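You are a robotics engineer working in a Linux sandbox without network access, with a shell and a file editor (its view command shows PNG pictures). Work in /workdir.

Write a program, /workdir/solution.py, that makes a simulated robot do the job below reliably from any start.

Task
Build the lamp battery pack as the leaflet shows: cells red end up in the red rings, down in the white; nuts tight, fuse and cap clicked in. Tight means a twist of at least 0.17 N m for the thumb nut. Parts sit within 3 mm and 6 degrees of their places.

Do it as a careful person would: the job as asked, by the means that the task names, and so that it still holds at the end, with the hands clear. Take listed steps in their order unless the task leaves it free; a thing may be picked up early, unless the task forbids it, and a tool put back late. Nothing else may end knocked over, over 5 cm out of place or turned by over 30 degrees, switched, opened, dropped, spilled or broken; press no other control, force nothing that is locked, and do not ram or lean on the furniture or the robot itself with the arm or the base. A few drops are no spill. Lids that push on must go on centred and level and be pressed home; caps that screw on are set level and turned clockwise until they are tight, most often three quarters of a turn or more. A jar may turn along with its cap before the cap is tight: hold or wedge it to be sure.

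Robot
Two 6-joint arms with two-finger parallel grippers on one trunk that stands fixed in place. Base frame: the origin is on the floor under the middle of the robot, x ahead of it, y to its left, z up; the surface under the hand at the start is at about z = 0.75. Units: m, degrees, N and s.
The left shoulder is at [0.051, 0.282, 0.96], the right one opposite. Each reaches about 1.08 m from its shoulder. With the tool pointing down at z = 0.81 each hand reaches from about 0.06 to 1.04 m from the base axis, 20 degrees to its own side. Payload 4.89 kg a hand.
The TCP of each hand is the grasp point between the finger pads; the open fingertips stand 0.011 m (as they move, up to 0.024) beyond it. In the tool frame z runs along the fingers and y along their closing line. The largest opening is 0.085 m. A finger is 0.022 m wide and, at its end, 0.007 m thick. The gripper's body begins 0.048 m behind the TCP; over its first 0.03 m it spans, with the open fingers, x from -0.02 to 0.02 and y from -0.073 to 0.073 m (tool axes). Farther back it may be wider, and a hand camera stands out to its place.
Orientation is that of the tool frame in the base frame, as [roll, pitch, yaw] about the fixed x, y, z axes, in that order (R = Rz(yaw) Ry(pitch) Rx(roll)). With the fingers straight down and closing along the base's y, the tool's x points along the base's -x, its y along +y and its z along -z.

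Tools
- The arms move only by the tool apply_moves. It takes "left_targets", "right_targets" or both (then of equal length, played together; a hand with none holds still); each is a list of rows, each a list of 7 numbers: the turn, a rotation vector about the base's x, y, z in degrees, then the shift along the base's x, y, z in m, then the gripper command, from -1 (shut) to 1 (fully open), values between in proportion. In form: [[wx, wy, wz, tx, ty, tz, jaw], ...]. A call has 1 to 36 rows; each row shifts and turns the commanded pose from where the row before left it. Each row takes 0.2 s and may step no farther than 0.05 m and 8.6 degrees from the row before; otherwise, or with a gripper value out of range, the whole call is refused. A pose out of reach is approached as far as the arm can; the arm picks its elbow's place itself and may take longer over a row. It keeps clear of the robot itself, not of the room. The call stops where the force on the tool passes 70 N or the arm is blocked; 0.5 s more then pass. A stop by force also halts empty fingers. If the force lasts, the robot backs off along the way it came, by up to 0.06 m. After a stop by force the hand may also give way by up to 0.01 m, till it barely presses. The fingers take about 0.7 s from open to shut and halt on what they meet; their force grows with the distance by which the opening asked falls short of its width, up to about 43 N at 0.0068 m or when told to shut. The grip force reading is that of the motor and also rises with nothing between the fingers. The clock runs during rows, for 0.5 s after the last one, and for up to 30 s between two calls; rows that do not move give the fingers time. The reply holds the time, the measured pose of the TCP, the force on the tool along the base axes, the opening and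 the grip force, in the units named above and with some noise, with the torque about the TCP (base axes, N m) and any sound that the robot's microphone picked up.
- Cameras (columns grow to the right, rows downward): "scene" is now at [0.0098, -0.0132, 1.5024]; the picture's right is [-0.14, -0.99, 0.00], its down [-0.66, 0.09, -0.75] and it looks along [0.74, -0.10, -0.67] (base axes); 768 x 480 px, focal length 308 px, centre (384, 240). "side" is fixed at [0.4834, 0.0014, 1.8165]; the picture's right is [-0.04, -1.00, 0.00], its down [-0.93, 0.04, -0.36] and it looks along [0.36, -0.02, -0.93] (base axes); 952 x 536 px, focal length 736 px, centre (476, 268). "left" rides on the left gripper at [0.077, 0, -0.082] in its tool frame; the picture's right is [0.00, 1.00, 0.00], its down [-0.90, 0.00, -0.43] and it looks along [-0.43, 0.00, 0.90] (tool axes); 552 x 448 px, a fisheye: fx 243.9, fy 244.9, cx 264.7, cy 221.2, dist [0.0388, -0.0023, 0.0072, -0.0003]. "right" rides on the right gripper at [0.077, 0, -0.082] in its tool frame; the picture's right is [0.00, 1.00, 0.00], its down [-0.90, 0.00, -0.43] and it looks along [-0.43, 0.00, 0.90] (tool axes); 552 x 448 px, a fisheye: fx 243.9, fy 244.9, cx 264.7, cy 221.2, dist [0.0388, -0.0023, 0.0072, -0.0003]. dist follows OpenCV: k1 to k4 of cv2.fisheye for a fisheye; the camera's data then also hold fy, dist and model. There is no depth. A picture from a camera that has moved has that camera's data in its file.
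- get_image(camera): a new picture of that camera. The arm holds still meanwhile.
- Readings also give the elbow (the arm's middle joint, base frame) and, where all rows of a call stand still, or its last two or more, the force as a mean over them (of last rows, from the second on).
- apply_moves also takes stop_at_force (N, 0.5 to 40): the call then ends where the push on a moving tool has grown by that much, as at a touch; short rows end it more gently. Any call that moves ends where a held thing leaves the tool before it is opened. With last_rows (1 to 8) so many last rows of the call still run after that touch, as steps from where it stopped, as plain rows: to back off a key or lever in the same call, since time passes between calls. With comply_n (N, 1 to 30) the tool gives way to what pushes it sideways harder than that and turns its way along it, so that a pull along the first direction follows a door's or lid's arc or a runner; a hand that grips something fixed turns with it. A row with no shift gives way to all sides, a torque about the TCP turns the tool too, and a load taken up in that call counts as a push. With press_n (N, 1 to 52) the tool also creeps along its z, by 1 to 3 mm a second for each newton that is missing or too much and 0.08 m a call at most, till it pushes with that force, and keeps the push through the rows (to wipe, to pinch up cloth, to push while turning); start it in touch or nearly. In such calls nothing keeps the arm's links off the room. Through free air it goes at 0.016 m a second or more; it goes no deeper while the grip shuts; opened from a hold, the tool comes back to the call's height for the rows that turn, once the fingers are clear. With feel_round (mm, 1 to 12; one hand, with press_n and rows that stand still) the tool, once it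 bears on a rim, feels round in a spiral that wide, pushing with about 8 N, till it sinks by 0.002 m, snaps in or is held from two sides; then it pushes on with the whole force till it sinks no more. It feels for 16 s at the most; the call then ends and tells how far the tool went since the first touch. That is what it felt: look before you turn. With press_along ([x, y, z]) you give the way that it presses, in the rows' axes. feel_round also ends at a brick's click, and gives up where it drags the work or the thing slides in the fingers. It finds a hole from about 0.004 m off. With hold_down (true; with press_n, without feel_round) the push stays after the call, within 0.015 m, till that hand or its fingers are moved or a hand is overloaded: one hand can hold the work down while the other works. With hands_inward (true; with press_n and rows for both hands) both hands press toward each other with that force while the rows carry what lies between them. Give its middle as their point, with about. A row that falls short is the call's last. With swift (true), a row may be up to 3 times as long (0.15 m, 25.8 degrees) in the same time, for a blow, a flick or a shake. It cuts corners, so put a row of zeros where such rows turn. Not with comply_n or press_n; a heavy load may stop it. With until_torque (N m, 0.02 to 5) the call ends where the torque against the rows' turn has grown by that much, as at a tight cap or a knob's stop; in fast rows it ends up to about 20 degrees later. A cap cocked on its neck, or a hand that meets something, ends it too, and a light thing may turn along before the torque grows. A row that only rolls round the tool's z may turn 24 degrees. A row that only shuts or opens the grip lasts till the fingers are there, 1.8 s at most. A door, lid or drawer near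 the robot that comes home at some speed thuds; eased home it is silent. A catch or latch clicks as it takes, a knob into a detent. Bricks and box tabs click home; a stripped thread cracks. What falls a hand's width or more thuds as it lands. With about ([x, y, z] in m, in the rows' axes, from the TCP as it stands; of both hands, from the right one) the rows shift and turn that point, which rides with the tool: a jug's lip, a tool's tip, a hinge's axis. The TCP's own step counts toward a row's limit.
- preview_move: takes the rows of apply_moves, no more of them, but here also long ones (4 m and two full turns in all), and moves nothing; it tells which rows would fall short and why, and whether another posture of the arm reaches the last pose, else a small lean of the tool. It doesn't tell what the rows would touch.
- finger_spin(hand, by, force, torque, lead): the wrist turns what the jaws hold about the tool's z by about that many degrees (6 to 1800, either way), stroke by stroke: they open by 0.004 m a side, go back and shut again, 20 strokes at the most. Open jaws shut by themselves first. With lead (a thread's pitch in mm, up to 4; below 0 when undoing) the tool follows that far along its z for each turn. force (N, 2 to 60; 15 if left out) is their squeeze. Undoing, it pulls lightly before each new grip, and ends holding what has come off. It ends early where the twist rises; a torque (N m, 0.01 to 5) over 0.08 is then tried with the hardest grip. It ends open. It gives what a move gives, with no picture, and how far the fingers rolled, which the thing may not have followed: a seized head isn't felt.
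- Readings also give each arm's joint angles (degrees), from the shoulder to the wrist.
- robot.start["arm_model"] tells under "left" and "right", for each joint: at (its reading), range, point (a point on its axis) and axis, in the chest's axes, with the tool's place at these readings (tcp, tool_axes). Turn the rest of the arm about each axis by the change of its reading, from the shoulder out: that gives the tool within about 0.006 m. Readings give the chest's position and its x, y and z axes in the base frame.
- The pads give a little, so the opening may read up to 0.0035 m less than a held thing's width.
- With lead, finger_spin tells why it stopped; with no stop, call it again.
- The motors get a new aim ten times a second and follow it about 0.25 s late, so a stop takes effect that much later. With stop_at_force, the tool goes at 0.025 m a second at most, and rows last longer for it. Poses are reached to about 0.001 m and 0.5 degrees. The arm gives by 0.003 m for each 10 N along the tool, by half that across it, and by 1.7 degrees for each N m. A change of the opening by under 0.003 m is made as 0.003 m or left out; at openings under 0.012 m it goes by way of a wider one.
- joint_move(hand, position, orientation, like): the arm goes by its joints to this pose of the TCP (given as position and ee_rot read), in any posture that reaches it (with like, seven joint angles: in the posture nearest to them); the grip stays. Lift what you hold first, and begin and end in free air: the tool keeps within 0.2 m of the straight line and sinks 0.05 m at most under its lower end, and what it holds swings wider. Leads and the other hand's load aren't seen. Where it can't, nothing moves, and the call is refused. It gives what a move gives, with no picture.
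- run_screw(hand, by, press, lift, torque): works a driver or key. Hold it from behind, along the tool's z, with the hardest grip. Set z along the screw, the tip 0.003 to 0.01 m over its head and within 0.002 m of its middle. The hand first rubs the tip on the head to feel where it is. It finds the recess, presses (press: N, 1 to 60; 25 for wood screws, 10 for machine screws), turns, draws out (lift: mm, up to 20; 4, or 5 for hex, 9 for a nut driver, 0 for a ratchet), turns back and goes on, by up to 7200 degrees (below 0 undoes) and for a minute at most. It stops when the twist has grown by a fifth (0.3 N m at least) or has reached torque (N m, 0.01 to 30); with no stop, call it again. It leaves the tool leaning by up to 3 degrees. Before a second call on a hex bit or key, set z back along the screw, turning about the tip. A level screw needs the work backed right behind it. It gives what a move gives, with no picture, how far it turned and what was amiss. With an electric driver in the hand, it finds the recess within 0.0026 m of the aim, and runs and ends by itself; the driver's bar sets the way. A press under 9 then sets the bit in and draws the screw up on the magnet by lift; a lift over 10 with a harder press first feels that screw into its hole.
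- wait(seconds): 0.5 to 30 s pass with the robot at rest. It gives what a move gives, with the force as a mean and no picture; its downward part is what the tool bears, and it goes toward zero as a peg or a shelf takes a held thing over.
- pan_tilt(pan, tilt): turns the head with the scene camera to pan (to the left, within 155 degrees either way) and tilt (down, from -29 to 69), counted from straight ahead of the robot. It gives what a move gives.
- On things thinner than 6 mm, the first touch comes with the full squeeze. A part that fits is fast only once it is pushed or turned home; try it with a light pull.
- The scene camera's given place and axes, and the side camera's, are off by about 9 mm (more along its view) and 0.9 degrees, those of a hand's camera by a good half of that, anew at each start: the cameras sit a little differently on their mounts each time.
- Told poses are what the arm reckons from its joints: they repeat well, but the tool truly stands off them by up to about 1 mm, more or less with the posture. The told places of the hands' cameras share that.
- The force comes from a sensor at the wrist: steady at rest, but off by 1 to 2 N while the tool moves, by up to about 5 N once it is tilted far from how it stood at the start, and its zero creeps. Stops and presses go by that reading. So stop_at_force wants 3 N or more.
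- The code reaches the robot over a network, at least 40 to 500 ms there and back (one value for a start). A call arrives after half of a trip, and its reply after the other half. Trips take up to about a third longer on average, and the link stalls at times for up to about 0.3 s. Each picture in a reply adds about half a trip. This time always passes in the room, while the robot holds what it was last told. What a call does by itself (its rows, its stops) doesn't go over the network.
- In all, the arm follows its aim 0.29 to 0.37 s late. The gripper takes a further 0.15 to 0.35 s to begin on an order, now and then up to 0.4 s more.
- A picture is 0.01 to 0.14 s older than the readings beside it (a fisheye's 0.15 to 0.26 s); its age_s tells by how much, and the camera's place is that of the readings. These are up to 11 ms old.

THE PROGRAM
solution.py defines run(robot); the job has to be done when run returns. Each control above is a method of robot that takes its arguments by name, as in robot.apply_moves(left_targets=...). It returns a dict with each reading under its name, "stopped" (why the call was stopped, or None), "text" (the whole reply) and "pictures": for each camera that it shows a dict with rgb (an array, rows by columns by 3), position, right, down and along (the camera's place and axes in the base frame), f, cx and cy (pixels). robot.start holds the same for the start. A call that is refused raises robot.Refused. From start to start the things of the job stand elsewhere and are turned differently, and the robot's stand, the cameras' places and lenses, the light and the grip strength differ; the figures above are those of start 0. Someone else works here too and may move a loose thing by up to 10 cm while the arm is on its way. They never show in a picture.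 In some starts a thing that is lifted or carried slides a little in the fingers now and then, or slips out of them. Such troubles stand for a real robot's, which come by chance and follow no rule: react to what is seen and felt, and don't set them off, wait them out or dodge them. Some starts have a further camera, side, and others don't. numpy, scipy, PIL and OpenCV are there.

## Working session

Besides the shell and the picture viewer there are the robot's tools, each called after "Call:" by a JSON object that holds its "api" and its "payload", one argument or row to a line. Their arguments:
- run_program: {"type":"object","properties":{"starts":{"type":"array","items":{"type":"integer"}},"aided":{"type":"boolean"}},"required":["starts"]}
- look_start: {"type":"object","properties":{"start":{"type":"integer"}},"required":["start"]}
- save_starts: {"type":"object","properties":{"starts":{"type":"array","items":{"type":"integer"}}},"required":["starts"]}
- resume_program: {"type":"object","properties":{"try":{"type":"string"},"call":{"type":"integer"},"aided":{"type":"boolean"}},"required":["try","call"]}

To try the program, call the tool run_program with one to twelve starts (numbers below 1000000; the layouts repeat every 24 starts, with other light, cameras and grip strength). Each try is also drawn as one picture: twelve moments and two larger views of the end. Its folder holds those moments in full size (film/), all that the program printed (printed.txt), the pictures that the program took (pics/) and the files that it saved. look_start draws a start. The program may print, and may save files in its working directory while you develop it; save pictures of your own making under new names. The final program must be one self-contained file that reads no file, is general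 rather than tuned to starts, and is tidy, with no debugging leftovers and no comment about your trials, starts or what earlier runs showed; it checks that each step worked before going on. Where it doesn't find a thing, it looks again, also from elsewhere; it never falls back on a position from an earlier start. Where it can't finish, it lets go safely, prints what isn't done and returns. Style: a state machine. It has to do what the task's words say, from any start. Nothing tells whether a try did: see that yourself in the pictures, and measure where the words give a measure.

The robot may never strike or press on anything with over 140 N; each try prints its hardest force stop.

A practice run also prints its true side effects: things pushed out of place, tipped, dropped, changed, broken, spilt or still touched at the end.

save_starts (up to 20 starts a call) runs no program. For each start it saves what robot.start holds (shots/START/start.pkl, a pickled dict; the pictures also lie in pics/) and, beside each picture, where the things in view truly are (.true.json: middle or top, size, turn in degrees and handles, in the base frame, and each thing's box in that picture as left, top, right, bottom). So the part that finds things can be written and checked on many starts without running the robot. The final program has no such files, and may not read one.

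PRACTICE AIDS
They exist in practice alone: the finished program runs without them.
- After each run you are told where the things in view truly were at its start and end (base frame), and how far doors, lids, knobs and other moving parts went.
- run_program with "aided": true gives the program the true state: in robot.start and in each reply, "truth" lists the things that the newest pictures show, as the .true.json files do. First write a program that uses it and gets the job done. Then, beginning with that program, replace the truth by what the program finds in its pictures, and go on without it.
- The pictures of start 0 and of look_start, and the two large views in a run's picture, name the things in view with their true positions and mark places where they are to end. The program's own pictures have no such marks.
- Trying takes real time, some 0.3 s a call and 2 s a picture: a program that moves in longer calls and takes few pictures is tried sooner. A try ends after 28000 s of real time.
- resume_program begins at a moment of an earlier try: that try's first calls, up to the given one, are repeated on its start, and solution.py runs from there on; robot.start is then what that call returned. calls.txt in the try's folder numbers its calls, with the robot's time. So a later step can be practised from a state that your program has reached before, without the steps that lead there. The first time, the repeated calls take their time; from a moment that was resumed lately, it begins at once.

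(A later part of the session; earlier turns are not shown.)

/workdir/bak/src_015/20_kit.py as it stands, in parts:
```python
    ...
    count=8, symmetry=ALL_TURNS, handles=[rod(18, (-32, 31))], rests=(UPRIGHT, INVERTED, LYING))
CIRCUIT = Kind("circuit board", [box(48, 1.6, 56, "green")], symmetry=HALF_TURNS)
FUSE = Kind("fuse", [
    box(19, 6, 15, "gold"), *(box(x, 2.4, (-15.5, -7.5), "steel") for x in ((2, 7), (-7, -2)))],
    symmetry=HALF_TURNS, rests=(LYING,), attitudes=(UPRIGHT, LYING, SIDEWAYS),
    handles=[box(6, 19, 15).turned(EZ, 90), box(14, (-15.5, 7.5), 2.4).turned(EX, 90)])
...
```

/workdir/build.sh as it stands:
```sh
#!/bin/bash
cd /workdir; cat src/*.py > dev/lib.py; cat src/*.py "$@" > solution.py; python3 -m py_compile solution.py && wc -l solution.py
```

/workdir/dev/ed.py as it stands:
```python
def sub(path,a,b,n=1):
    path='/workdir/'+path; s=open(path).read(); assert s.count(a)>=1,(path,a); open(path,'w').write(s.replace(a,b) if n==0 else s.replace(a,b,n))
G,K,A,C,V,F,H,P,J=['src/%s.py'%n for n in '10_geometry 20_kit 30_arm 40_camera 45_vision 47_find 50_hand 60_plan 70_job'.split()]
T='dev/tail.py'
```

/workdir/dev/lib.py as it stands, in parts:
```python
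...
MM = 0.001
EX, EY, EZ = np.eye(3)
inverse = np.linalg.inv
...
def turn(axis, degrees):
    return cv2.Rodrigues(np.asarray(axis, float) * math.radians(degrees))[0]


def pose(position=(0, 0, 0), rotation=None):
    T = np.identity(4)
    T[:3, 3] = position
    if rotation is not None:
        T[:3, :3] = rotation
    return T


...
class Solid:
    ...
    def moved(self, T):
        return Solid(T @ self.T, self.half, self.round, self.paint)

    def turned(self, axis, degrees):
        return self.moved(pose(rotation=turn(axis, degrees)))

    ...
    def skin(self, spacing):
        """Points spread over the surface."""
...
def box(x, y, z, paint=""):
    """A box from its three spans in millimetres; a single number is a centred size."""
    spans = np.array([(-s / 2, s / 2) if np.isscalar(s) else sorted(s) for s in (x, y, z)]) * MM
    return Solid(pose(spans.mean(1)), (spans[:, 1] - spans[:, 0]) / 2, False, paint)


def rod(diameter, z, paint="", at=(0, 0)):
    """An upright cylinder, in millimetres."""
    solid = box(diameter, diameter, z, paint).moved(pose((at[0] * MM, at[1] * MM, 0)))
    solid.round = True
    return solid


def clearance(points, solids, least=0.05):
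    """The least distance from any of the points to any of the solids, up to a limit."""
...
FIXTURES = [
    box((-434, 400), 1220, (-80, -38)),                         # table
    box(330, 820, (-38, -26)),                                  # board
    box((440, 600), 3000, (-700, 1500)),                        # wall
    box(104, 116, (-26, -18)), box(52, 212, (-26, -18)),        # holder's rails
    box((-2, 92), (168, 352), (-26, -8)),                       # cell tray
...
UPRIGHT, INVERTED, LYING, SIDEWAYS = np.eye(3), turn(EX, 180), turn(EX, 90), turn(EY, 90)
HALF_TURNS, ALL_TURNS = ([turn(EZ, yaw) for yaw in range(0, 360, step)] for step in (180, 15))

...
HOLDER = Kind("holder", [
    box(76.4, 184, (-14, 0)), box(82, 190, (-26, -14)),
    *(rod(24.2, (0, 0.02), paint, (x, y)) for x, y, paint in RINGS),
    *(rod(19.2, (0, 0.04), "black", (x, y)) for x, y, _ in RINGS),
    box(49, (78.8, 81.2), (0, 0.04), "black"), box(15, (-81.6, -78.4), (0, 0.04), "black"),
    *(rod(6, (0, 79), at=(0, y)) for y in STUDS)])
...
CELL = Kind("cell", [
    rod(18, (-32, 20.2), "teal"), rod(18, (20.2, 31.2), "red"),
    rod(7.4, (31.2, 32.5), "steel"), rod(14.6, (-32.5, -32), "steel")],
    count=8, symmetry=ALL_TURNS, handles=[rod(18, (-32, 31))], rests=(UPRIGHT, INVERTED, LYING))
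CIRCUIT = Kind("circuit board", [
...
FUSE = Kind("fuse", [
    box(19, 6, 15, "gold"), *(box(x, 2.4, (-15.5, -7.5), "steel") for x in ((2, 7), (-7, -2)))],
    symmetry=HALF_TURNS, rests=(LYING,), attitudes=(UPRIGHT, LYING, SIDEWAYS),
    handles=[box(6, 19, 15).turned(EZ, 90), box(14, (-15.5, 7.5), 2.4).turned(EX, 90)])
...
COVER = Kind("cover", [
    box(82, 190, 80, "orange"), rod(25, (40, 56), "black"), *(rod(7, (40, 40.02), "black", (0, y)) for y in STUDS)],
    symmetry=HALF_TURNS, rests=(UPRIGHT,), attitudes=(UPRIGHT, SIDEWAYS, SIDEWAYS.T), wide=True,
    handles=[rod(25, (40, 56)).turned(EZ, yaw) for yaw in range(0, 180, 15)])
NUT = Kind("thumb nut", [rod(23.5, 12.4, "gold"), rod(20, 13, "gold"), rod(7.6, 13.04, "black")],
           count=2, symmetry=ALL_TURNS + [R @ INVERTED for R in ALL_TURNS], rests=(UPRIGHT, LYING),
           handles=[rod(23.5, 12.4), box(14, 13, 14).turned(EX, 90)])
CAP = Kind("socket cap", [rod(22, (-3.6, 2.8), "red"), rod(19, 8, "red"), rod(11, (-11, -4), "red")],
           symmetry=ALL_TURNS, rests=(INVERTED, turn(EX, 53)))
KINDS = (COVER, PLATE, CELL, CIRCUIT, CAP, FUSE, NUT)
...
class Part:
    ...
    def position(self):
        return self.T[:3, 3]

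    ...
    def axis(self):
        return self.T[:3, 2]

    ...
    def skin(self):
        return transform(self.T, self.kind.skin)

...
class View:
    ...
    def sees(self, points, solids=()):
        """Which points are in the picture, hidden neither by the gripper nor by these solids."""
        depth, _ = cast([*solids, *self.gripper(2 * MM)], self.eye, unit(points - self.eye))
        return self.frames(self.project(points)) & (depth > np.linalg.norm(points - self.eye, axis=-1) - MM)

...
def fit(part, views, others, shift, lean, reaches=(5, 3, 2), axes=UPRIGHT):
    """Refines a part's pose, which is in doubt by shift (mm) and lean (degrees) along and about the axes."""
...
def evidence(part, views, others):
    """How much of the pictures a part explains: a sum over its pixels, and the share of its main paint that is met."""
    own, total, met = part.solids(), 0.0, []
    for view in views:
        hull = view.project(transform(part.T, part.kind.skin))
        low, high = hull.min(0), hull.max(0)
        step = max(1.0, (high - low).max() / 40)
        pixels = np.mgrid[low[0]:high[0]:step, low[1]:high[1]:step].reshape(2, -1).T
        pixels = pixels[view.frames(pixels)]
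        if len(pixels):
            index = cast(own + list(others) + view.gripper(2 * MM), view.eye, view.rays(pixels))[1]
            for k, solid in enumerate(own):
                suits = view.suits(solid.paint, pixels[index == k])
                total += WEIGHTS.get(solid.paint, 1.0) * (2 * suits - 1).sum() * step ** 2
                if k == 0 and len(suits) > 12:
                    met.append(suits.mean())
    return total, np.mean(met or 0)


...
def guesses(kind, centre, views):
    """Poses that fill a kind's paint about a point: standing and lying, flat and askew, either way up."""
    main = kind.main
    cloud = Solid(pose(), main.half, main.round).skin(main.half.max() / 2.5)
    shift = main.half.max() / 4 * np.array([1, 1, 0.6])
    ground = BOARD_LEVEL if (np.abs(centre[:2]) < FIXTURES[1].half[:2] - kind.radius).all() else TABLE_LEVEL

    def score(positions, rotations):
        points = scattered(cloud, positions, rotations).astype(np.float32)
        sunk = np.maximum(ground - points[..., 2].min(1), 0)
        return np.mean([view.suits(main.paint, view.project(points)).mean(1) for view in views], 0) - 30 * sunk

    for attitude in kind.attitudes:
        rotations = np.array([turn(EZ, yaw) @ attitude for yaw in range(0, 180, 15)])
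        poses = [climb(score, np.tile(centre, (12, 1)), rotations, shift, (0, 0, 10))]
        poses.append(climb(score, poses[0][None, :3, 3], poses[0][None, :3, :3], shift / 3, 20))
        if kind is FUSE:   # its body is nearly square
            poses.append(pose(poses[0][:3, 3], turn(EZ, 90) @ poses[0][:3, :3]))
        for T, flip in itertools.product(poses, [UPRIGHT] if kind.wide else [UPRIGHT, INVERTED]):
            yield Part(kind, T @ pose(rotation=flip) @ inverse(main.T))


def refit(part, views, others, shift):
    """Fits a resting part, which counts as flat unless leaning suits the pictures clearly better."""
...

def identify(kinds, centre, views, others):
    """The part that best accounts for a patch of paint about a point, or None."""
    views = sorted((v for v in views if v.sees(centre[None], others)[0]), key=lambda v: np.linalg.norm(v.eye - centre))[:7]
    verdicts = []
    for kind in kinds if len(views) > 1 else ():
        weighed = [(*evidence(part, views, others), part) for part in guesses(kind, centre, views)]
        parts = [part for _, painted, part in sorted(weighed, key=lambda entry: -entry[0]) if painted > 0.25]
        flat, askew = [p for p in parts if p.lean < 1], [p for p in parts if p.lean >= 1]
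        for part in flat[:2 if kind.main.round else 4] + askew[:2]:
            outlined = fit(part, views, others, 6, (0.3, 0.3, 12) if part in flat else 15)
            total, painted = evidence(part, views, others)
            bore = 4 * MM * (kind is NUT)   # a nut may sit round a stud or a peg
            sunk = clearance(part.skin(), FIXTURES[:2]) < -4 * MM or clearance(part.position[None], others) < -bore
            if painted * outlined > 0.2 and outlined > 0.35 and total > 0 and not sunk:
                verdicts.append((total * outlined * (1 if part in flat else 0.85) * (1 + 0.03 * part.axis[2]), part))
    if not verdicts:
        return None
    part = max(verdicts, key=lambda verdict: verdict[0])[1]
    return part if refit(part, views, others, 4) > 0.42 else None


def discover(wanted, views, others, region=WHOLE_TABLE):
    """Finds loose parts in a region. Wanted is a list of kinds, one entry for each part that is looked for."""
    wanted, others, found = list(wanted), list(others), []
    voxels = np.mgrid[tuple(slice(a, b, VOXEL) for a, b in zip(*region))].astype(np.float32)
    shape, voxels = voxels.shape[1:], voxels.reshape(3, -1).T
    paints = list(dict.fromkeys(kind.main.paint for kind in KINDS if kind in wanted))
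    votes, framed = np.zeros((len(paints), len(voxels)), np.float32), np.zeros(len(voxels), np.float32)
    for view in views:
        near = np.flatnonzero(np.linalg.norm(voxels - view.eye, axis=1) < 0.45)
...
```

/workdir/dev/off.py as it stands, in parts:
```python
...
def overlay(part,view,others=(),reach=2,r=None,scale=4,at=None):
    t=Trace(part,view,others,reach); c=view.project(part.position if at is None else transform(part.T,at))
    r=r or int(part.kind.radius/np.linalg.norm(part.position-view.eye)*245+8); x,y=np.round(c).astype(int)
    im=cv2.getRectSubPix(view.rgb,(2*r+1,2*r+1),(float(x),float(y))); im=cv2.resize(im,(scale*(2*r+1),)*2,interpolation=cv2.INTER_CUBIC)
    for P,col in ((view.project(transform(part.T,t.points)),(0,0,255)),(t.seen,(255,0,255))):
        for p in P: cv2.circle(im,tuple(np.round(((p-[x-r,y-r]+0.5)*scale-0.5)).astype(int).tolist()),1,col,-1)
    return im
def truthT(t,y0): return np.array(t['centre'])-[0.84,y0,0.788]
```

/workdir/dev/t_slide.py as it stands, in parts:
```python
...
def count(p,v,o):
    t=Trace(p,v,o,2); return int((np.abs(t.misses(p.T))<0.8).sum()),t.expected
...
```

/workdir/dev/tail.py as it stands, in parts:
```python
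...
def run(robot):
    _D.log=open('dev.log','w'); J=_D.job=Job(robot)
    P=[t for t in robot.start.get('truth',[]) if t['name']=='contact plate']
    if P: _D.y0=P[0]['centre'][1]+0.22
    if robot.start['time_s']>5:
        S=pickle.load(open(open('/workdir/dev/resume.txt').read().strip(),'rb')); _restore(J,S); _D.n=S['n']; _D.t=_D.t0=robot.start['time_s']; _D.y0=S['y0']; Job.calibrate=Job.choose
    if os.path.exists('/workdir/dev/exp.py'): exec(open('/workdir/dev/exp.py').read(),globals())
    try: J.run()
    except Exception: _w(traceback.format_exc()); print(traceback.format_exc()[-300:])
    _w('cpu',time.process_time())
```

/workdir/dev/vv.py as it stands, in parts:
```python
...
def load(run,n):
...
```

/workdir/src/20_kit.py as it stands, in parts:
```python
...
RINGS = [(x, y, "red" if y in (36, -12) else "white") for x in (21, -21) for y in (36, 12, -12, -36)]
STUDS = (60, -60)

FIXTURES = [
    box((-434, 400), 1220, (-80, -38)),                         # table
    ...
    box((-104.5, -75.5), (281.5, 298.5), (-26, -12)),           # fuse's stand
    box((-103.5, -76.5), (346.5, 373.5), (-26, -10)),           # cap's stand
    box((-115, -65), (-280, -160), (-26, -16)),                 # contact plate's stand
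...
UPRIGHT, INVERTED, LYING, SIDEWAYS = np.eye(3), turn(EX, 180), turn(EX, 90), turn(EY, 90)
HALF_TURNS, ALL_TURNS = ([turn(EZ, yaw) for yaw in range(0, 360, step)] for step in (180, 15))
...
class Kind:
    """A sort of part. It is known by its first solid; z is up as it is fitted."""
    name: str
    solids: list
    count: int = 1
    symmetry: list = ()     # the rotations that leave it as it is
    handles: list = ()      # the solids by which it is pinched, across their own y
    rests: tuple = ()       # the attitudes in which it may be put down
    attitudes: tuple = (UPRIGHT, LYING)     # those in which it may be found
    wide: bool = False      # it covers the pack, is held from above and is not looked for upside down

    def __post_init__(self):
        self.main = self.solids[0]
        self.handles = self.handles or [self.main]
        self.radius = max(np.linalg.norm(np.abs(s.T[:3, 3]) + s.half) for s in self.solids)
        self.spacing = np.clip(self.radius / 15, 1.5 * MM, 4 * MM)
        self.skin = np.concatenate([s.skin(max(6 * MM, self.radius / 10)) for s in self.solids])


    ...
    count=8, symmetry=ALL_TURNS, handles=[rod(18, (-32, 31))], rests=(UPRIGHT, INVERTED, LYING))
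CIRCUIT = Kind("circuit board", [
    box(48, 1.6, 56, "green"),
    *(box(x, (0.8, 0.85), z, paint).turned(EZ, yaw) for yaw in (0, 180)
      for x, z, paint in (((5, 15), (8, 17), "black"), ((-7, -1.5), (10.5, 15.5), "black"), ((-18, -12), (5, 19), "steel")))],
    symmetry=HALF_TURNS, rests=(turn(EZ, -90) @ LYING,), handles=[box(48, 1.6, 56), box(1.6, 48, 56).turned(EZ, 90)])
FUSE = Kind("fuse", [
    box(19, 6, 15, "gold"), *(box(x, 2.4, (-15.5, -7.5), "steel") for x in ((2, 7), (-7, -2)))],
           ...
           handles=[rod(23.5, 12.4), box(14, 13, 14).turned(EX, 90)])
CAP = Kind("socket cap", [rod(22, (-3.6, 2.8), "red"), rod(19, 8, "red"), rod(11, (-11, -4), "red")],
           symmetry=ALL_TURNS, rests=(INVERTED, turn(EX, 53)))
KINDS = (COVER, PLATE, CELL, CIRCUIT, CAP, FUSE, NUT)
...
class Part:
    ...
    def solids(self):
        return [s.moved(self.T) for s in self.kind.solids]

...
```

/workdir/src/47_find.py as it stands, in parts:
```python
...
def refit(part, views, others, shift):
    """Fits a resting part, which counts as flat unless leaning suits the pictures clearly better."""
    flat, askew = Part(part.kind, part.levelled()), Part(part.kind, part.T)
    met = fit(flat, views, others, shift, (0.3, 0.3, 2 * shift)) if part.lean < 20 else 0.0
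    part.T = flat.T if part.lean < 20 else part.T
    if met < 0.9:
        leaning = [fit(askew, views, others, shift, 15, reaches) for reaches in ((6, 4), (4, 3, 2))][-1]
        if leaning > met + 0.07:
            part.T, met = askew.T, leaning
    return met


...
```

View /tmp/vv.png

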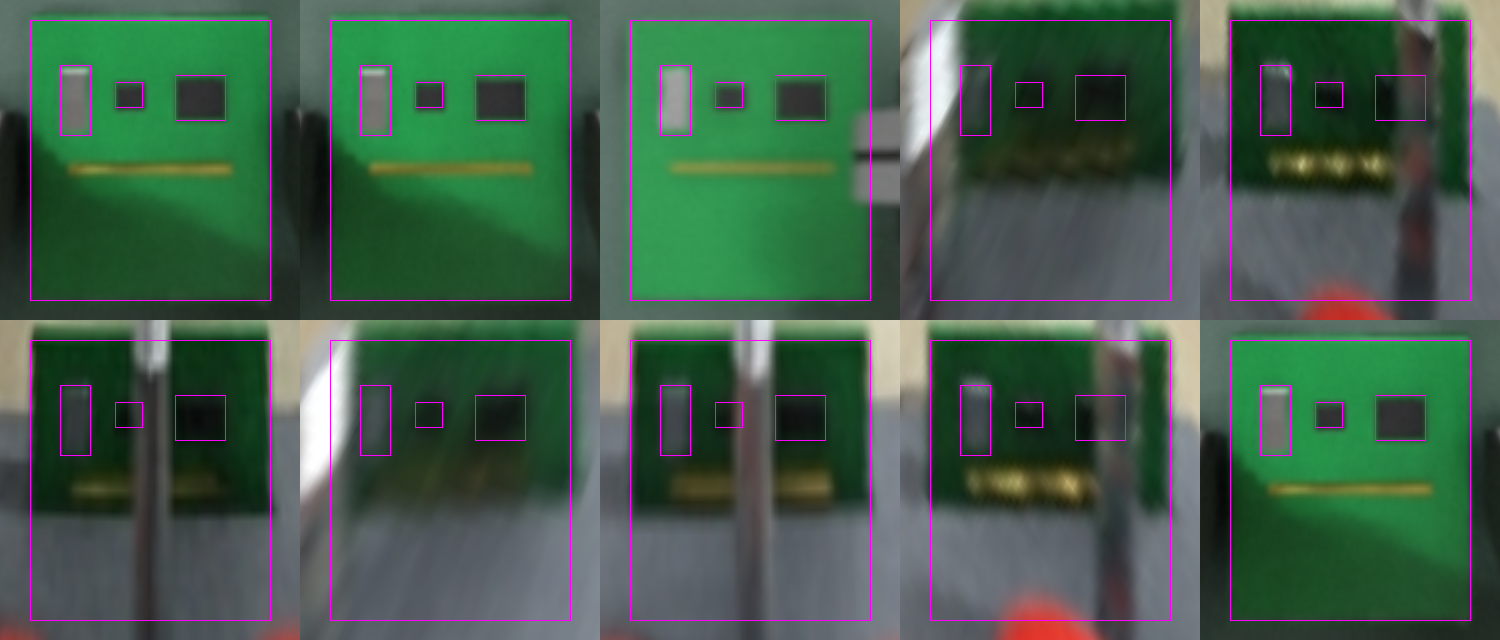

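```bash
cd /workdir/dev && python3 - <<'EOF'
from ed import *
s=open('/workdir/'+K).read(); a=s.index('CIRCUIT = Kind'); b=s.index('FUSE = Kind')
s=s[:a]+'''CIRCUIT = Kind("circuit board", [box(48, 1.6, 56, "green")],
               symmetry=HALF_TURNS, rests=(turn(EZ, -90) @ LYING,), handles=[box(48, 1.6, 56), box(1.6, 48, 56).turned(EZ, 90)],
               marks=[box(x, (0.8, 0.9), z, paint).turned(EZ, yaw) for yaw in (0, 180) for x, z, paint in CHIPS])
'''+s[b:]
s=s.replace('STUDS = (60, -60)\n','STUDS = (60, -60)\nCHIPS = [((5, 15), (8, 17), "black"), ((-7, -1.5), (10.5, 15.5), "black"), ((-18, -12), (5, 19), "steel")]\n')
s=s.replace('''    wide: bool = False ''','''    marks: list = ()        # faint markings that tell its top from its bottom
    wide: bool = False ''')
open('/workdir/'+K,'w').write(s)
sub(V,'own, total, met = part.solids(), 0.0, []','own, total, met = part.solids() + [mark.moved(part.T) for mark in part.kind.marks], 0.0, []')
sub(F,'''            yield Part(kind, T @ pose(rotation=flip) @ inverse(main.T))
''','''            if kind is not CIRCUIT or T[2, :3] @ flip[:, 2] > -0.99:   # it can't stand on its head
                yield Part(kind, T @ pose(rotation=flip) @ inverse(main.T))
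''')
EOF
cd ..; ./build.sh dev/tail.py; cd dev; export OMP_NUM_THREADS=1 OPENBLAS_NUM_THREADS=1; ls ../runs | grep 009 | tr '\n' ' '; (python3 t_find.py 3 9 12 15 17 19 > /tmp/f1.txt &  python3 t_find.py 21 23 28 38 59 72 > /tmp/f2.txt; wait); cat /tmp/f1.txt /tmp/f2.txt | cut -c1-250
```

```text
1986 solution.py
009_start12 009_start15 009_start17 009_start19 009_start21 009_start23 009_start28 009_start3 009_start38 009_start59 009_start72 009_start9 3 15 leaflet (array([181., 118., -38.]), array([ 0. , -0.3,  0.2])) 2s 44s ['cover yaw 34', 'cover [ 6.9 -3.4 -8.3] tilt 91/0', 'fuse yaw 137']
9 14 leaflet (array([188.,  -1., -38.]), array([ 0. , -0.4,  0.9])) 1s 47s ['cell [ -8.9 104.1   6.1] tilt 180/0', 'fuse yaw 3', 'thumb nut [ 0.3 -1.2 -2.3] tilt 84/90', 'socket cap [-0.7 -0.   7. ] tilt 180/0']
12 15 leaflet (array([200.,   0., -38.]), array([ 0.1, -0.1,  0.1])) 2s 43s ['socket cap [-0.8 -0.   6.6] tilt 180/0']
15 15 leaflet (array([200.,   0., -39.]), array([ 0.1, -0.6,  0.1])) 1s 42s ['cover yaw 39', 'cover [ 6.9 -1.5 -8.8] tilt 90/0', 'socket cap [-1.3 -0.1  6. ] tilt 180/0']
17 15 leaflet (array([189., -16., -38.]), array([-0. , -0.4,  2.1])) 1s 49s []
19 15 leaflet (array([195.,   7., -38.]), array([ 0. , -0.7, -0.7])) 1s 39s []
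21 15 leaflet (array([182., -10., -38.]), array([-0.1, -0.2,  0.7])) 1s 40s ['cover yaw 6', 'cover [ 8.3  0.1 -8.8] tilt 90/0', 'fuse yaw 111', 'socket cap [-0.7 -0.   6. ] tilt 180/0']
23 15 leaflet (array([191.,  58., -38.]), array([ 0. , -0.4,  1.6])) 1s 45s ['fuse [-0.3 -0.8  1.3] tilt 76/90']
28 15 leaflet (array([192.,  -6., -39.]), array([ 0. , -0.9, -1.8])) 1s 44s ['fuse [-0.4  0.2  1.3] tilt 75/90']
38 15 leaflet (array([200.,  -0., -39.]), array([ 0.2, -0.3,  0.3])) 1s 56s ['socket cap [-0.7  0.7  0.8] tilt 10/0']
59 15 leaflet (array([193.,  15., -38.]), array([ 0. , -0.2, -0.8])) 1s 45s ['thumb nut [ 0.9 -0.8 -1.2] tilt 97/90']
72 15 leaflet (array([ 189., -111.,  -38.]), array([ 0. , -0.4,  2.2])) 1s 43s ['thumb nut [ 3.2 -0.1  0.1] tilt 44/41']
```

```bash
cd /workdir/dev && cat > t_srch.py <<'EOF'
"""t_srch.py run nth... : redo the nth search of a run from its recorded pictures"""
from vv import *
import re
def searches(run):
    st=None; out=[]
    for l in open(f'/workdir/runs/{run}/dev.log'):
        if l.startswith('== '):
            st=l.split()[1]
            if st=='search': out.append([])
        m=re.match(r'  (\d+) look',l)
        if m and st=='search': out[-1].append(int(m[1]))
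    return out
def redo(run,ns):
    V=[load(run,n) for n in ns]; v=V[-1]; known=[p.kind for p in v.loose+v.fitted]
    miss=[k for k in KINDS for _ in range(k.count-known.count(k))]; t=time.time()
    F=discover(miss,V,v.others())
    print(run,ns[0],[k.name for k in miss],'%.0fs'%(time.time()-t),[(p.kind.name,p.position*1e3,p.axis,round(p.lean),round(fit(Part(p.kind,p.T),V,v.others(),.1,.1,(2,)),2)) for p in F],flush=True)
    return V,F
if __name__=='__main__':
    run=sys.argv[1]; S=searches(run)
    for k in map(int,sys.argv[2:]) if sys.argv[2:] else range(len(S)): redo(run,S[k])
EOF
export OMP_NUM_THREADS=1 OPENBLAS_NUM_THREADS=1; python3 t_srch.py 016_start0; python3 t_srch.py 015_start3 -1
```

```text
016_start0 82 [] 1s []
016_start0 102 [] 1s []
016_start0 123 ['circuit board'] 2s [('circuit board', array([-250.14,   93.2 ,  -35.64]), array([ 0.86, -0.51,  0.  ]), 0, np.float64(0.42))]
016_start0 142 ['circuit board'] 4s [('circuit board', array([-303.8 ,   91.72,  -36.11]), array([-0.52, -0.86, -0.  ]), 0, np.float64(0.81))]
015_start3 261 ['circuit board'] 2s [('circuit board', array([-90.39, 228.26, -15.09]), array([ 0.01,  0.92, -0.38]), 23, np.float64(0.97))]
```

```bash
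cd /workdir/dev && python3 - <<'EOF'
from ed import *
sub(K,'''    marks: list = () ''','''    lookalikes: list = ()   # the turns about its first solid that leave it looking much the same
    marks: list = () ''')
sub(K,'''HALF_TURNS, ALL_TURNS = (''','''QUARTER_ROLLS = [turn(EY, angle) for angle in (90, 180, 270)]
HALF_TURNS, ALL_TURNS = (''')
sub(K,'attitudes=(UPRIGHT, SIDEWAYS, SIDEWAYS.T), wide=True,','attitudes=(UPRIGHT,), wide=True, lookalikes=QUARTER_ROLLS,')
sub(K,'               marks=[box(x','               lookalikes=QUARTER_ROLLS, marks=[box(x')
sub(K,'attitudes=(UPRIGHT, LYING, SIDEWAYS),','attitudes=(UPRIGHT, LYING, SIDEWAYS), lookalikes=QUARTER_ROLLS,')
sub(K,'rests=(UPRIGHT, INVERTED, LYING))','rests=(UPRIGHT, INVERTED, LYING), lookalikes=[INVERTED])')
sub(K,'rests=(INVERTED, turn(EX, 53)))','rests=(INVERTED, turn(EX, 53)), lookalikes=[INVERTED])')
sub(F,'''            if kind is not CIRCUIT or T[2, :3] @ flip[:, 2] > -0.99:   # it can't stand on its head
                yield Part(kind, T @ pose(rotation=flip) @ inverse(main.T))
''','''            yield Part(kind, T @ pose(rotation=flip) @ inverse(main.T))
''')
s=open('/workdir/'+F).read(); a=s.index('def identify('); b=s.index('def discover(')
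s=s[:a]+'''def credit(part, views, others, shift):
    """Fits a guess at a part and tells how well it then accounts for the pictures; zero if it can't be so."""
    kind, flat = part.kind, part.lean < 1
    outlined = fit(part, views, others, shift, (0.3, 0.3, 2 * shift) if flat else 2.5 * shift)
    total, painted = evidence(part, views, others)
    bore = 4 * MM * (kind is NUT)   # a nut may sit round a stud or a peg
    sunk = clearance(part.skin(), FIXTURES[:2]) < -4 * MM or clearance(part.position[None], others) < -bore
    if DEBUG: print('   ',kind.name,part.position*1e3,part.axis,'flat' if flat else 'askew',f'total {total:.0f} painted {painted:.2f} outlined {outlined:.2f}',f'{total*outlined:.0f}','sunk'*sunk)
    if sunk or outlined < 0.35 or painted * outlined < 0.2:
        return 0.0
    return total * outlined * (1 if flat else 0.85) * (1 + 0.03 * part.axis[2])


def identify(kinds, centre, views, others):
    """The part that best accounts for a patch of paint about a point, or None."""
    views = sorted((v for v in views if v.sees(centre[None], others)[0]), key=lambda v: np.linalg.norm(v.eye - centre))[:7]
    credits = {}
    for kind in kinds if len(views) > 1 else ():
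        weighed = [(*evidence(part, views, others), part) for part in guesses(kind, centre, views)]
        parts = [part for _, painted, part in sorted(weighed, key=lambda entry: -entry[0]) if painted > 0.25]
        flat, askew = [p for p in parts if p.lean < 1], [p for p in parts if p.lean >= 1]
        credits.update({part: credit(part, views, others, 6) for part in flat[:2 if kind.main.round else 4] + askew[:2]})
    if max(credits.values(), default=0) <= 0:
        return None
    best = max(credits, key=credits.get)
    frame = best.kind.main.T
    for R in best.kind.lookalikes:
        twin = Part(best.kind, best.T @ frame @ pose(rotation=R) @ inverse(frame))
        credits[twin] = credit(twin, views, others, 4)
    part = max(credits, key=credits.get)
    return part if refit(part, views, others, 4) > 0.42 else None


DEBUG=False
'''+s[b:]
open('/workdir/'+F,'w').write(s)
EOF
cd ..; ./build.sh dev/tail.py; cd dev; cat > t_tmp.py <<'EOF'
from t_find import *
import lib; lib.DEBUG=True
for s,kind,name in ((3,COVER,'pack cover'),(21,COVER,'pack cover'),(12,CAP,'socket cap'),(9,CAP,'socket cap'),(17,CAP,'socket cap')):
    D,hands,V=load(s); c=truthT([t for t in D['log'][0]['truth'] if t['name']==name][0],D['y0']); print(s,name,c*1e3)
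    identify([kind],c+(0.003 if kind is CAP else -0.008)*EZ,V,FIXTURES+Part(HOLDER,pose()).solids())
EOF
export OMP_NUM_THREADS=1 OPENBLAS_NUM_THREADS=1; python3 t_tmp.py
```

```text
2000 solution.py
3 pack cover [ 106. -259.   22.]Traceback (most recent call last):
  File "/workdir/dev/t_tmp.py", line 5, in <module>
    identify([kind],c+(0.003 if kind is CAP else -0.008)*EZ,V,FIXTURES+Part(HOLDER,pose()).solids())
    ~~~~~~~~^^^^^^^^^^^^^^^^^^^^^^^^^^^^^^^^^^^^^^^^^^^^^^^^^^^^^^^^^^^^^^^^^^^^^^^^^^^^^^^^^^^^^^^^
  File "/workdir/dev/lib.py", line 851, in identify
    credits.update({part: credit(part, views, others, 6) for part in flat[:2 if kind.main.round else 4] + askew[:2]})
                          ~~~~~~^^^^^^^^^^^^^^^^^^^^^^^^
  File "/workdir/dev/lib.py", line 837, in credit
    if DEBUG: print('   ',kind.name,part.position*1e3,part.axis,'flat' if flat else 'askew',f'total {total:.0f} painted {painted:.2f} outlined {outlined:.2f}',f'{total*outlined:.0f}','sunk'*sunk)
                                                                                                                                                                                       ~~~~~~^~~~~
TypeError: can't multiply sequence by non-int of type 'numpy.bool'
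```

```bash
cd /workdir && sed -i "s/'sunk'\*sunk/'sunk'*int(sunk)/" src/47_find.py && ./build.sh dev/tail.py; cd dev; export OMP_NUM_THREADS=1 OPENBLAS_NUM_THREADS=1; python3 t_tmp.py
```

```text
2000 solution.py
3 pack cover [ 106. -259.   22.]
    cover [ 106.09 -258.94   14.08] [-0.  0.  1.] flat total 80861 painted 0.90 outlined 0.86 69394 
    cover [ 106.09 -258.94   14.08] [-0.  0.  1.] flat total 80861 painted 0.90 outlined 0.86 69394 
    cover [ 105.61 -258.82   13.75] [-0.89  0.46  0.  ] flat total 77115 painted 0.90 outlined 0.60 46506 
    cover [ 106.08 -258.86   14.27] [ 0.   -0.01 -1.  ] flat total 79105 painted 0.88 outlined 0.92 72632 sunk
    cover [ 105.72 -258.82   13.81] [ 0.89 -0.46 -0.01] flat total 78215 painted 0.88 outlined 0.94 73879 
21 pack cover [  70. -270.   22.]
    cover [  70.02 -270.03   13.93] [-0.  0.  1.] flat total 93838 painted 0.93 outlined 0.86 80961 
    cover [  70.02 -270.03   13.93] [-0.  0.  1.] flat total 93838 painted 0.93 outlined 0.86 80961 
    cover [  69.84 -269.87   13.55] [ 1. -0.  0.] flat total 89561 painted 0.90 outlined 0.89 79750 
    cover [  70.01 -270.     13.79] [ 0.01 -0.   -1.  ] flat total 89785 painted 0.90 outlined 0.90 80949 sunk
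    cover [  70.01 -269.84   13.37] [-1.  0. -0.] flat total 88965 painted 0.91 outlined 0.63 56039 
12 socket cap [-90. 360. -11.]
    socket cap [-90.62 359.86  -7.94] [ 0.  0. -1.] flat total 1775 painted 0.97 outlined 0.95 1678 
    socket cap [-90.67 359.96  -6.5 ] [-0. -0.  1.] flat total 1776 painted 0.96 outlined 0.84 1489 
    socket cap [-90.57 359.85  -7.95] [ 0.44 -0.26 -0.86] askew total 1707 painted 0.98 outlined 0.79 1354 
    socket cap [-90.59 359.88  -7.94] [ 0.45 -0.23 -0.86] askew total 1715 painted 0.98 outlined 0.81 1383 
    socket cap [-90.67 359.97  -6.48] [-0. -0.  1.] flat total 1776 painted 0.96 outlined 0.84 1491 
9 socket cap [-90. 360. -11.]
    socket cap [-90.81 359.79  -7.77] [ 0.  0. -1.] flat total 1849 painted 0.97 outlined 0.92 1708 
    socket cap [-90.9  359.79  -6.28] [-0. -0.  1.] flat total 1860 painted 0.96 outlined 0.84 1556 
    socket cap [-90.93 359.91  -8.16] [ 0.32 -0.38 -0.87] askew total 1749 painted 0.98 outlined 0.71 1235 
    socket cap [-90.8  359.81  -8.38] [ 0.48 -0.33 -0.81] askew total 1732 painted 0.99 outlined 0.77 1336 
    socket cap [-90.9  359.79  -6.28] [-0.   -0.01  1.  ] flat total 1862 painted 0.96 outlined 0.84 1558 
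17 socket cap [-90. 360. -11.]
    socket cap [-90.09 359.85  -8.73] [ 0.  0. -1.] flat total 1698 painted 0.96 outlined 0.93 1579 
    socket cap [-90.07 359.87  -7.21] [-0. -0.  1.] flat total 1706 painted 0.95 outlined 0.95 1625 
    socket cap [-90.05 359.73  -8.79] [ 0.49 -0.35 -0.8 ] askew total 1576 painted 0.97 outlined 0.78 1228 
    socket cap [-90.06 359.77  -8.86] [ 0.47 -0.35 -0.81] askew total 1572 painted 0.97 outlined 0.77 1217 
    socket cap [-90.09 359.85  -8.72] [ 0.  0. -1.] flat total 1698 painted 0.96 outlined 0.93 1579 
```

```bash
cd /workdir/dev; cat > t_tmp.py <<'EOF'
from t_find import *
import lib
for s in (3,9,12,15,17,19,21,23,28,38,59,72):
    D,hands,V=load(s); others=FIXTURES+Part(HOLDER,pose()).solids(); out=[]
    F=[(n,T) for n,T in pickle.load(open(f'found{s}.pkl','rb'))]
    for name,kind in(('fuse',FUSE),('circuit board',CIRCUIT),('cell',CELL)):
        T=[T for n,T in F if n==name][-1]; c=T[:3,3]; vs=sorted((v for v in V if v.sees(c[None],others)[0]),key=lambda v:np.linalg.norm(v.eye-c))[:7]; r=[]
        for R in [UPRIGHT]+kind.lookalikes:
            p=Part(kind,T@kind.main.T@pose(rotation=R)@inverse(kind.main.T)); o=fit(p,vs,others,4,(0.3,0.3,8) if p.lean<1 else 10); r.append(f'{evidence(p,vs,others)[0]:.0f}/{o:.2f}')
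        out.append(name[:4]+' '+' '.join(r))
    print(s,*out,sep=' | ',flush=True)
EOF
export OMP_NUM_THREADS=1 OPENBLAS_NUM_THREADS=1; python3 t_tmp.py
```

```text
3 | fuse 1300/0.69 580/0.25 737/0.48 700/0.37 | circ 1871/0.69 159/0.12 1779/0.69 331/0.12 | cell 2874/0.80 -1522/0.36
9 | fuse 1105/0.67 704/0.31 936/0.57 842/0.43 | circ 2420/0.66 690/0.32 2210/0.66 745/0.32 | cell 1970/0.84 228/0.51
12 | fuse 864/0.73 579/0.37 760/0.59 756/0.51 | circ 1862/0.69 383/0.14 1737/0.69 222/0.14 | cell 1665/0.79 -15/0.49
15 | fuse 848/0.58 615/0.27 910/0.52 742/0.32 | circ 2032/0.76 487/0.44 1679/0.76 441/0.44 | cell 3589/0.81 -761/0.42
17 | fuse 793/0.58 -61/0.27 510/0.47 -34/0.20 | circ 2830/0.85 565/0.29 2698/0.85 240/0.28 | cell 2824/0.80 -1368/0.34
19 | fuse 2494/0.83 1197/0.34 2033/0.61 1370/0.40 | circ 1826/0.83 -117/0.20 1734/0.83 -344/0.20 | cell 3900/0.85 -839/0.41
21 | fuse 1845/0.73 577/0.26 1175/0.52 781/0.25 | circ 1638/0.66 253/0.38 1450/0.66 264/0.39 | cell 1677/0.82 -392/0.48
23 | fuse 959/0.83 561/0.49 806/0.60 496/0.48 | circ 2523/0.82 575/0.30 2362/0.82 363/0.30 | cell 3877/0.77 -1283/0.33
28 | fuse 1230/0.88 627/0.56 941/0.62 634/0.47 | circ 2340/0.71 841/0.40 1981/0.71 828/0.40 | cell 1723/0.82 170/0.51
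38 | fuse 1569/0.71 883/0.33 1194/0.45 1004/0.37 | circ 2014/0.83 150/0.35 1866/0.83 12/0.35 | cell 1515/0.83 225/0.54
59 | fuse 1618/0.77 378/0.30 1309/0.50 685/0.32 | circ 3226/0.92 197/0.17 2889/0.92 269/0.17 | cell 3403/0.78 -1015/0.33
72 | fuse 506/0.46 183/0.22 364/0.39 218/0.22 | circ 2062/0.69 744/0.25 1637/0.69 668/0.25 | cell 2412/0.65 331/0.43
```

```bash
cd /workdir/dev && python3 - <<'EOF'
from ed import *
s=open('/workdir/'+F).read(); a=s.index('    sunk = clearance(part.skin(), FIXTURES'); b=s.index('def identify(')
s=s[:a]+'''    ground = [solid for solid in others if solid.half[0] > 0.02] if kind is CAP else FIXTURES[:2]
    sunk = clearance(part.skin(), ground) < -4 * MM or clearance(part.position[None], others) < -bore
    if sunk or outlined < 0.35 or painted * outlined < 0.2:
        return 0.0
    weight = 0.2 if kind in (COVER, CAP) else 1   # their outlines say little about which way up they are
    return (total + min(0.03 * total, 50) * part.axis[2]) * outlined ** weight * (1 if flat else 0.85)


'''+s[b:].replace('DEBUG=False\n','')
open('/workdir/'+F,'w').write(s)
sub(F,'for part in flat[:2 if kind.main.round else 4] + askew[:2]}','for part in flat[:2 if kind.main.round else 4] + askew[:2]}')
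EOF
cd ..; ./build.sh dev/tail.py; cd dev; export OMP_NUM_THREADS=1 OPENBLAS_NUM_THREADS=1; (python3 t_find.py 3 9 12 15 17 19 > /tmp/f1.txt &  python3 t_find.py 21 23 28 38 59 72 > /tmp/f2.txt; wait); cat /tmp/f1.txt /tmp/f2.txt | sed 's/leaflet.*)) //' | cut -c1-250; python3 t_srch.py 016_start0 2 3; python3 t_srch.py 015_start3 -1
```

```text
2000 solution.py
3 15 2s 53s ['fuse yaw 137']
9 14 2s 51s ['cell [ -8.9 104.1   6.1] tilt 180/0', 'fuse yaw 3', 'thumb nut [ 0.3 -1.2 -2.3] tilt 84/90', 'socket cap [-0.2  1.1  0.9] tilt 24/0']
12 15 1s 47s ['socket cap [-0.4  0.7  0.7] tilt 17/0']
15 15 1s 47s []
17 15 1s 46s []
19 15 1s 46s []
21 15 2s 47s ['fuse yaw 111']
23 15 1s 46s ['fuse [-0.3 -0.8  1.3] tilt 76/90']
28 15 1s 46s ['fuse [-0.4  0.2  1.3] tilt 75/90']
38 15 1s 57s ['socket cap [-0.7  0.7  0.8] tilt 10/0']
59 15 1s 45s ['thumb nut [ 0.9 -0.8 -1.2] tilt 97/90']
72 15 1s 50s ['thumb nut [ 3.2 -0.1  0.1] tilt 44/41']
016_start0 123 ['circuit board'] 3s [('circuit board', array([-255.39,   92.33,  -36.35]), array([-0.51, -0.86, -0.  ]), 0, np.float64(0.82))]
016_start0 142 ['circuit board'] 3s [('circuit board', array([-303.8 ,   91.72,  -36.11]), array([-0.52, -0.86, -0.  ]), 0, np.float64(0.81))]
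015_start3 261 ['circuit board'] 3s [('circuit board', array([-90.39, 228.26, -15.09]), array([ 0.01,  0.92, -0.38]), 23, np.float64(0.97))]
```

```bash
cd /workdir/dev; cat > t_tmp.py <<'EOF'
from t_find import *
ims=[]
for s in (9,12,17):
    D,hands,V=load(s); others=FIXTURES+Part(HOLDER,pose()).solids(); p=Part(CAP,pose((-0.09,0.36,-0.0075)))
    vs=sorted((v for v in V if v.sees(p.position[None],others)[0]),key=lambda v:np.linalg.norm(v.eye-p.position))[:7]
    print(fit(p,vs,others,3,0.1),p.position*1e3)
    vs=sorted(vs,key=lambda v:(v.eye-p.position)[2]/np.linalg.norm(v.eye-p.position))[:4]
    ims.append(np.hstack([overlay(p,v,others,r=22,scale=8) for v in vs]))
cv2.imwrite('/tmp/vv.png',np.vstack(ims)[...,::-1])
EOF
python3 t_tmp.py
```

```text
0.8390557939914163 [-90.87 359.79  -6.27]
0.8294243070362474 [-90.65 359.96  -6.58]
0.9559748427672956 [-90.06 359.87  -7.21]
```

View /tmp/vv.png

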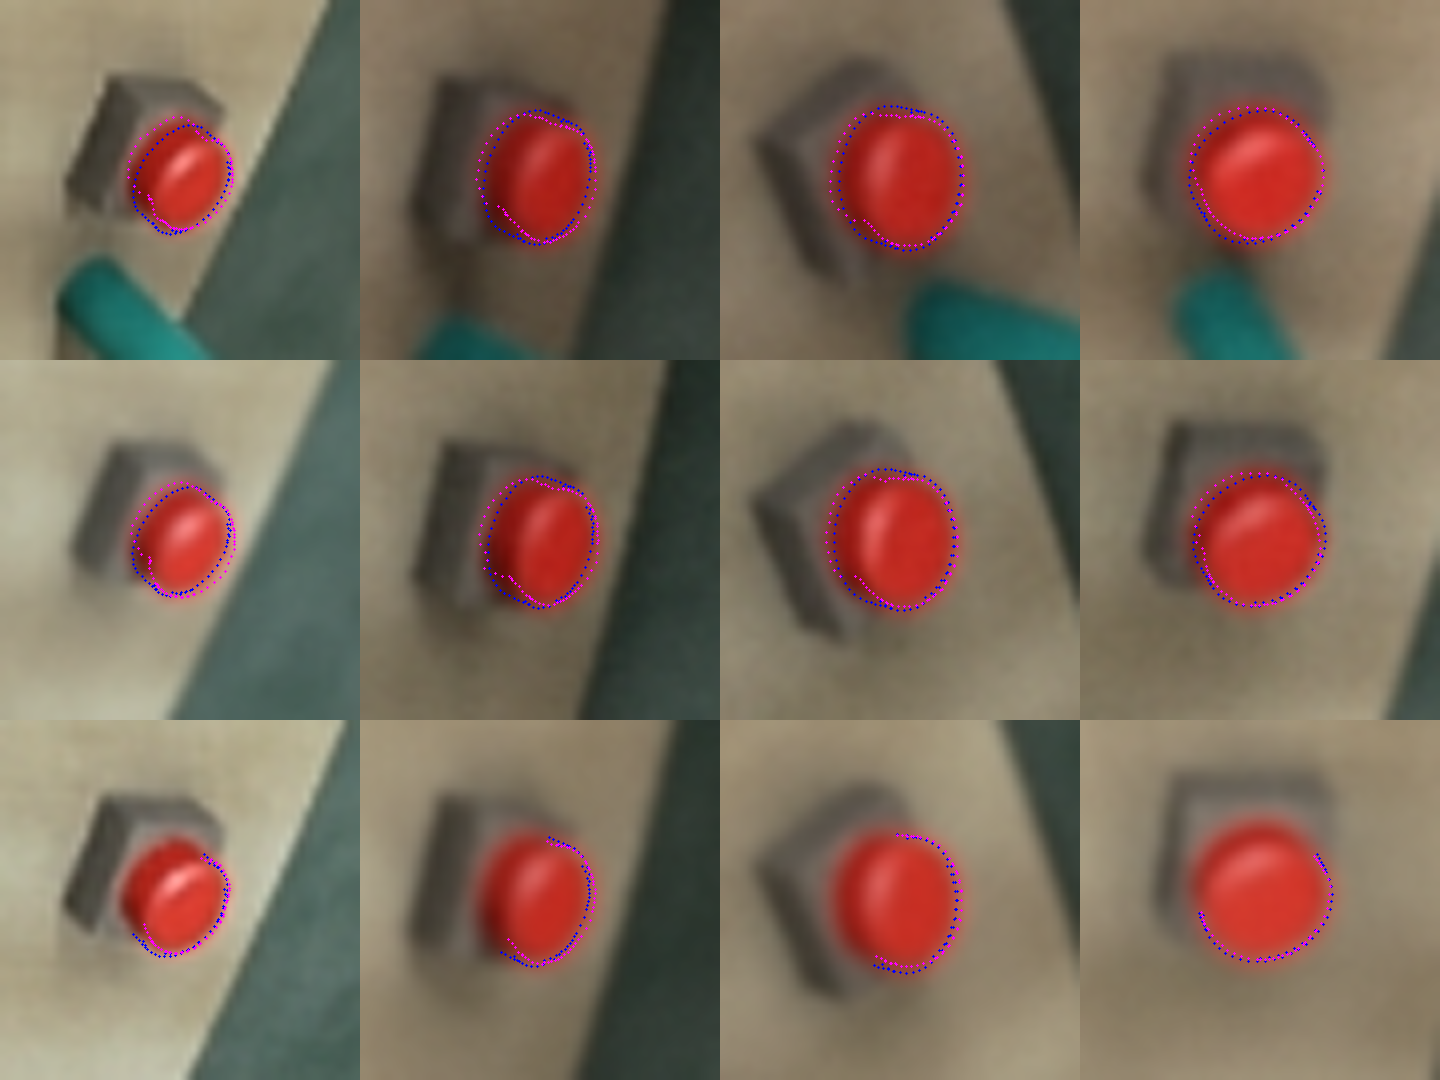

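```bash
cd /workdir/dev; cat > t_tmp.py <<'EOF'
from t_find import *
import lib
S=(9,12,17,38,28,59); data={s:load(s)[2] for s in S}
F2=[f for f in FIXTURES if abs(f.T[1,3]-0.36)>0.001]+[box((-103.5,-76.5),(346.5,373.5),(-26,-12))]
for name,sol in (('old',[rod(22,(-3.6,2.8),'red'),rod(19,8,'red')]),('a',[rod(22,(-4.5,2.8),'red'),rod(18,(-4,4.5),'red')]),('b',[rod(22,(-4.5,2),'red'),rod(18,(-4,4),'red')]),
                 ('c',[rod(21.5,(-4,3),'red'),rod(18,(-4,4.5),'red')]),('d',[rod(22,(-2.5,2.5),'red'),rod(19,(-4.5,4.5),'red')])):
    K=Kind('cap',sol+[rod(11,(-11,-4),'red')],symmetry=ALL_TURNS); out=[]
    for s in S:
        V=data[s]; p=Part(K,pose((-0.09,0.36,-0.0075))); vs=sorted((v for v in V if v.sees(p.position[None],F2)[0]),key=lambda v:np.linalg.norm(v.eye-p.position))[:7]
        m=fit(p,vs,F2,3,0.1); q=Part(K,p.T); m2=[fit(q,vs,F2,4,15,r) for r in((6,4),(4,3,2))][-1]
        out.append(f'{m:.2f} z{p.position[2]*1e3:.1f} /{m2:.2f} {q.lean:.0f}')
    print(name,*out,sep=' | ')
EOF
export OMP_NUM_THREADS=1 OPENBLAS_NUM_THREADS=1; python3 t_tmp.py
```

```text
old | 0.84 z-6.3 /0.93 22 | 0.84 z-6.6 /0.92 17 | 0.88 z-7.6 /0.92 9 | 0.83 z-6.9 /0.90 12 | 0.86 z-6.7 /0.90 15 | 0.89 z-7.3 /0.92 9
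a | 0.86 z-6.3 /0.92 16 | 0.88 z-6.6 /0.92 16 | 0.88 z-7.7 /0.93 7 | 0.85 z-6.6 /0.89 9 | 0.88 z-6.6 /0.90 9 | 0.92 z-7.3 /0.92 3
b | 0.85 z-5.7 /0.93 21 | 0.85 z-5.9 /0.92 19 | 0.89 z-6.9 /0.91 9 | 0.85 z-6.1 /0.89 10 | 0.86 z-6.0 /0.90 13 | 0.89 z-6.6 /0.92 10
c | 0.86 z-6.2 /0.93 18 | 0.85 z-6.4 /0.93 17 | 0.89 z-7.2 /0.95 9 | 0.85 z-6.7 /0.90 12 | 0.87 z-6.5 /0.91 14 | 0.89 z-7.2 /0.94 10
d | 0.80 z-7.0 /0.94 19 | 0.78 z-7.2 /0.92 19 | 0.78 z-7.8 /0.93 16 | 0.83 z-7.5 /0.90 11 | 0.81 z-7.3 /0.92 16 | 0.84 z-7.6 /0.93 14
```

```bash
cd /workdir/dev && python3 - <<'EOF'
from ed import *
sub(K,'[rod(22, (-3.6, 2.8), "red"), rod(19, 8, "red"),','[rod(22, (-4.5, 2.8), "red"), rod(18, (-4, 4.5), "red"),')
sub(K,'(346.5, 373.5), (-26, -10))','(346.5, 373.5), (-26, -12))')
sub(F,'''    met = fit(flat, views, others, shift, (0.3, 0.3, 2 * shift)) if part.lean < 20 else 0.0
    part.T = flat.T if part.lean < 20 else part.T
''','''    met = 0.0
    if part.lean < 30:
        met, part.T = fit(flat, views, others, shift, (0.3, 0.3, 2 * shift)), flat.T
''')
sub(F,'if leaning > met + 0.07:','if leaning > met + (0.15 if part.kind is CAP else 0.07):')
EOF
grep -n -A3 "if part.lean < 30" ../src/47_find.py; cd ..; ./build.sh dev/tail.py; cd dev; cat > t_tmp.py <<'EOF'
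from t_find import *
D,hands,V=load(9)
for t in D['log'][0]['truth']:
    if 'cell' in t['name']: print(truthT(t,D['y0'])*1e3,t['tilt'],t['yaw'])
for n,T in pickle.load(open('found9.pkl','rb')):
    if n=='cell': print('found',T[:3,3]*1e3,T[:3,2])
EOF
python3 t_tmp.py
```

```text
51:    if part.lean < 30:
52-        met, part.T = fit(flat, views, others, shift, (0.3, 0.3, 2 * shift)), flat.T
53-    if met < 0.9:
54-        leaning = [fit(askew, views, others, shift, 15, reaches) for reaches in ((6, 4), (4, 3, 2))][-1]
2001 solution.py
[143.  16.   6.] 0 53.0
[ 75. 235.  10.] 180 -90.0
[217. 252. -29.] 90 64.0
[ 75. 335.  10.] 180 -90.0
[ 23. 131.   6.] 0 47.0
[ 15. 235.  10.] 180 -90.0
[-50. 369.   6.] 0 -54.0
[ 15. 285.  10.] 180 -90.0
found [215.88 252.22 -27.41] [ 0.91 -0.42  0.01]
found [142.77  15.97   6.92] [0. 0. 1.]
found [ 14.32 234.94  12.12] [ 0. -0. -1.]
found [ 14.24 284.97  11.45] [-0. -0. -1.]
found [ 74.29 334.87  11.61] [ 0. -0. -1.]
found [ 74.56 235.05  11.22] [-0. -0. -1.]
found [-50.93 368.83   7.82] [0. 0. 1.]
```

```bash
cd /workdir/dev; cat > t_tmp.py <<'EOF'
from t_find import *
import lib
D,hands,V=load(9); others=FIXTURES+Part(HOLDER,pose()).solids()
c0=lib.credit
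def c(part,views,others,shift):
    r=c0(part,views,others,shift); print('    ',part.position*1e3,part.axis,round(r)); return r
i0=lib.identify
def i(kinds,centre,views,others):
    near=np.linalg.norm(centre[:2]-(0.023,0.131))<0.04; lib.credit=c if near else c0
    p=i0(kinds,centre,views,others); print('identify',centre*1e3,p and (p.position*1e3,p.axis)); return p
lib.identify=i
lib.discover([CELL]*8,V,others)
EOF
python3 t_tmp.py
```

```text
identify [204. 252. -23.] (array([215.71, 252.24, -27.37]), array([ 0.91, -0.42,  0.01]))
identify [144.  16.  -7.] (array([142.77,  15.97,   6.92]), array([0., 0., 1.]))
identify [ 12. 236.  17.] (array([ 14.32, 234.94,  12.12]), array([ 0., -0., -1.]))
identify [ 12. 284.  13.] (array([ 14.24, 284.97,  11.45]), array([-0., -0., -1.]))
identify [ 76. 336.  13.] (array([ 74.29, 334.87,  11.61]), array([ 0., -0., -1.]))
identify [ 72. 236.  17.] (array([ 74.56, 235.05,  11.22]), array([-0., -0., -1.]))
identify [-52. 368.  -3.] (array([-50.93, 368.83,   7.82]), array([0., 0., 1.]))
     [ 21.54 130.93   6.46] [ 0.01 -0.    1.  ] 0
     [ 20.97 130.44  -4.22] [ 0.    0.01 -1.  ] 0
     [ 16.96 130.56  -1.33] [ 0.34  0.08 -0.94] 0
     [ 13.7  129.06  12.19] [-0.29 -0.08  0.95] 0
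identify [ 24. 132.  -7.] None
identify [188. 240. -11.] None
identify [ -4. 228.  45.] None
identify [164.  16. -19.] None
identify [ 88. 344.   5.] None
identify [  0. 276.  41.] None
```

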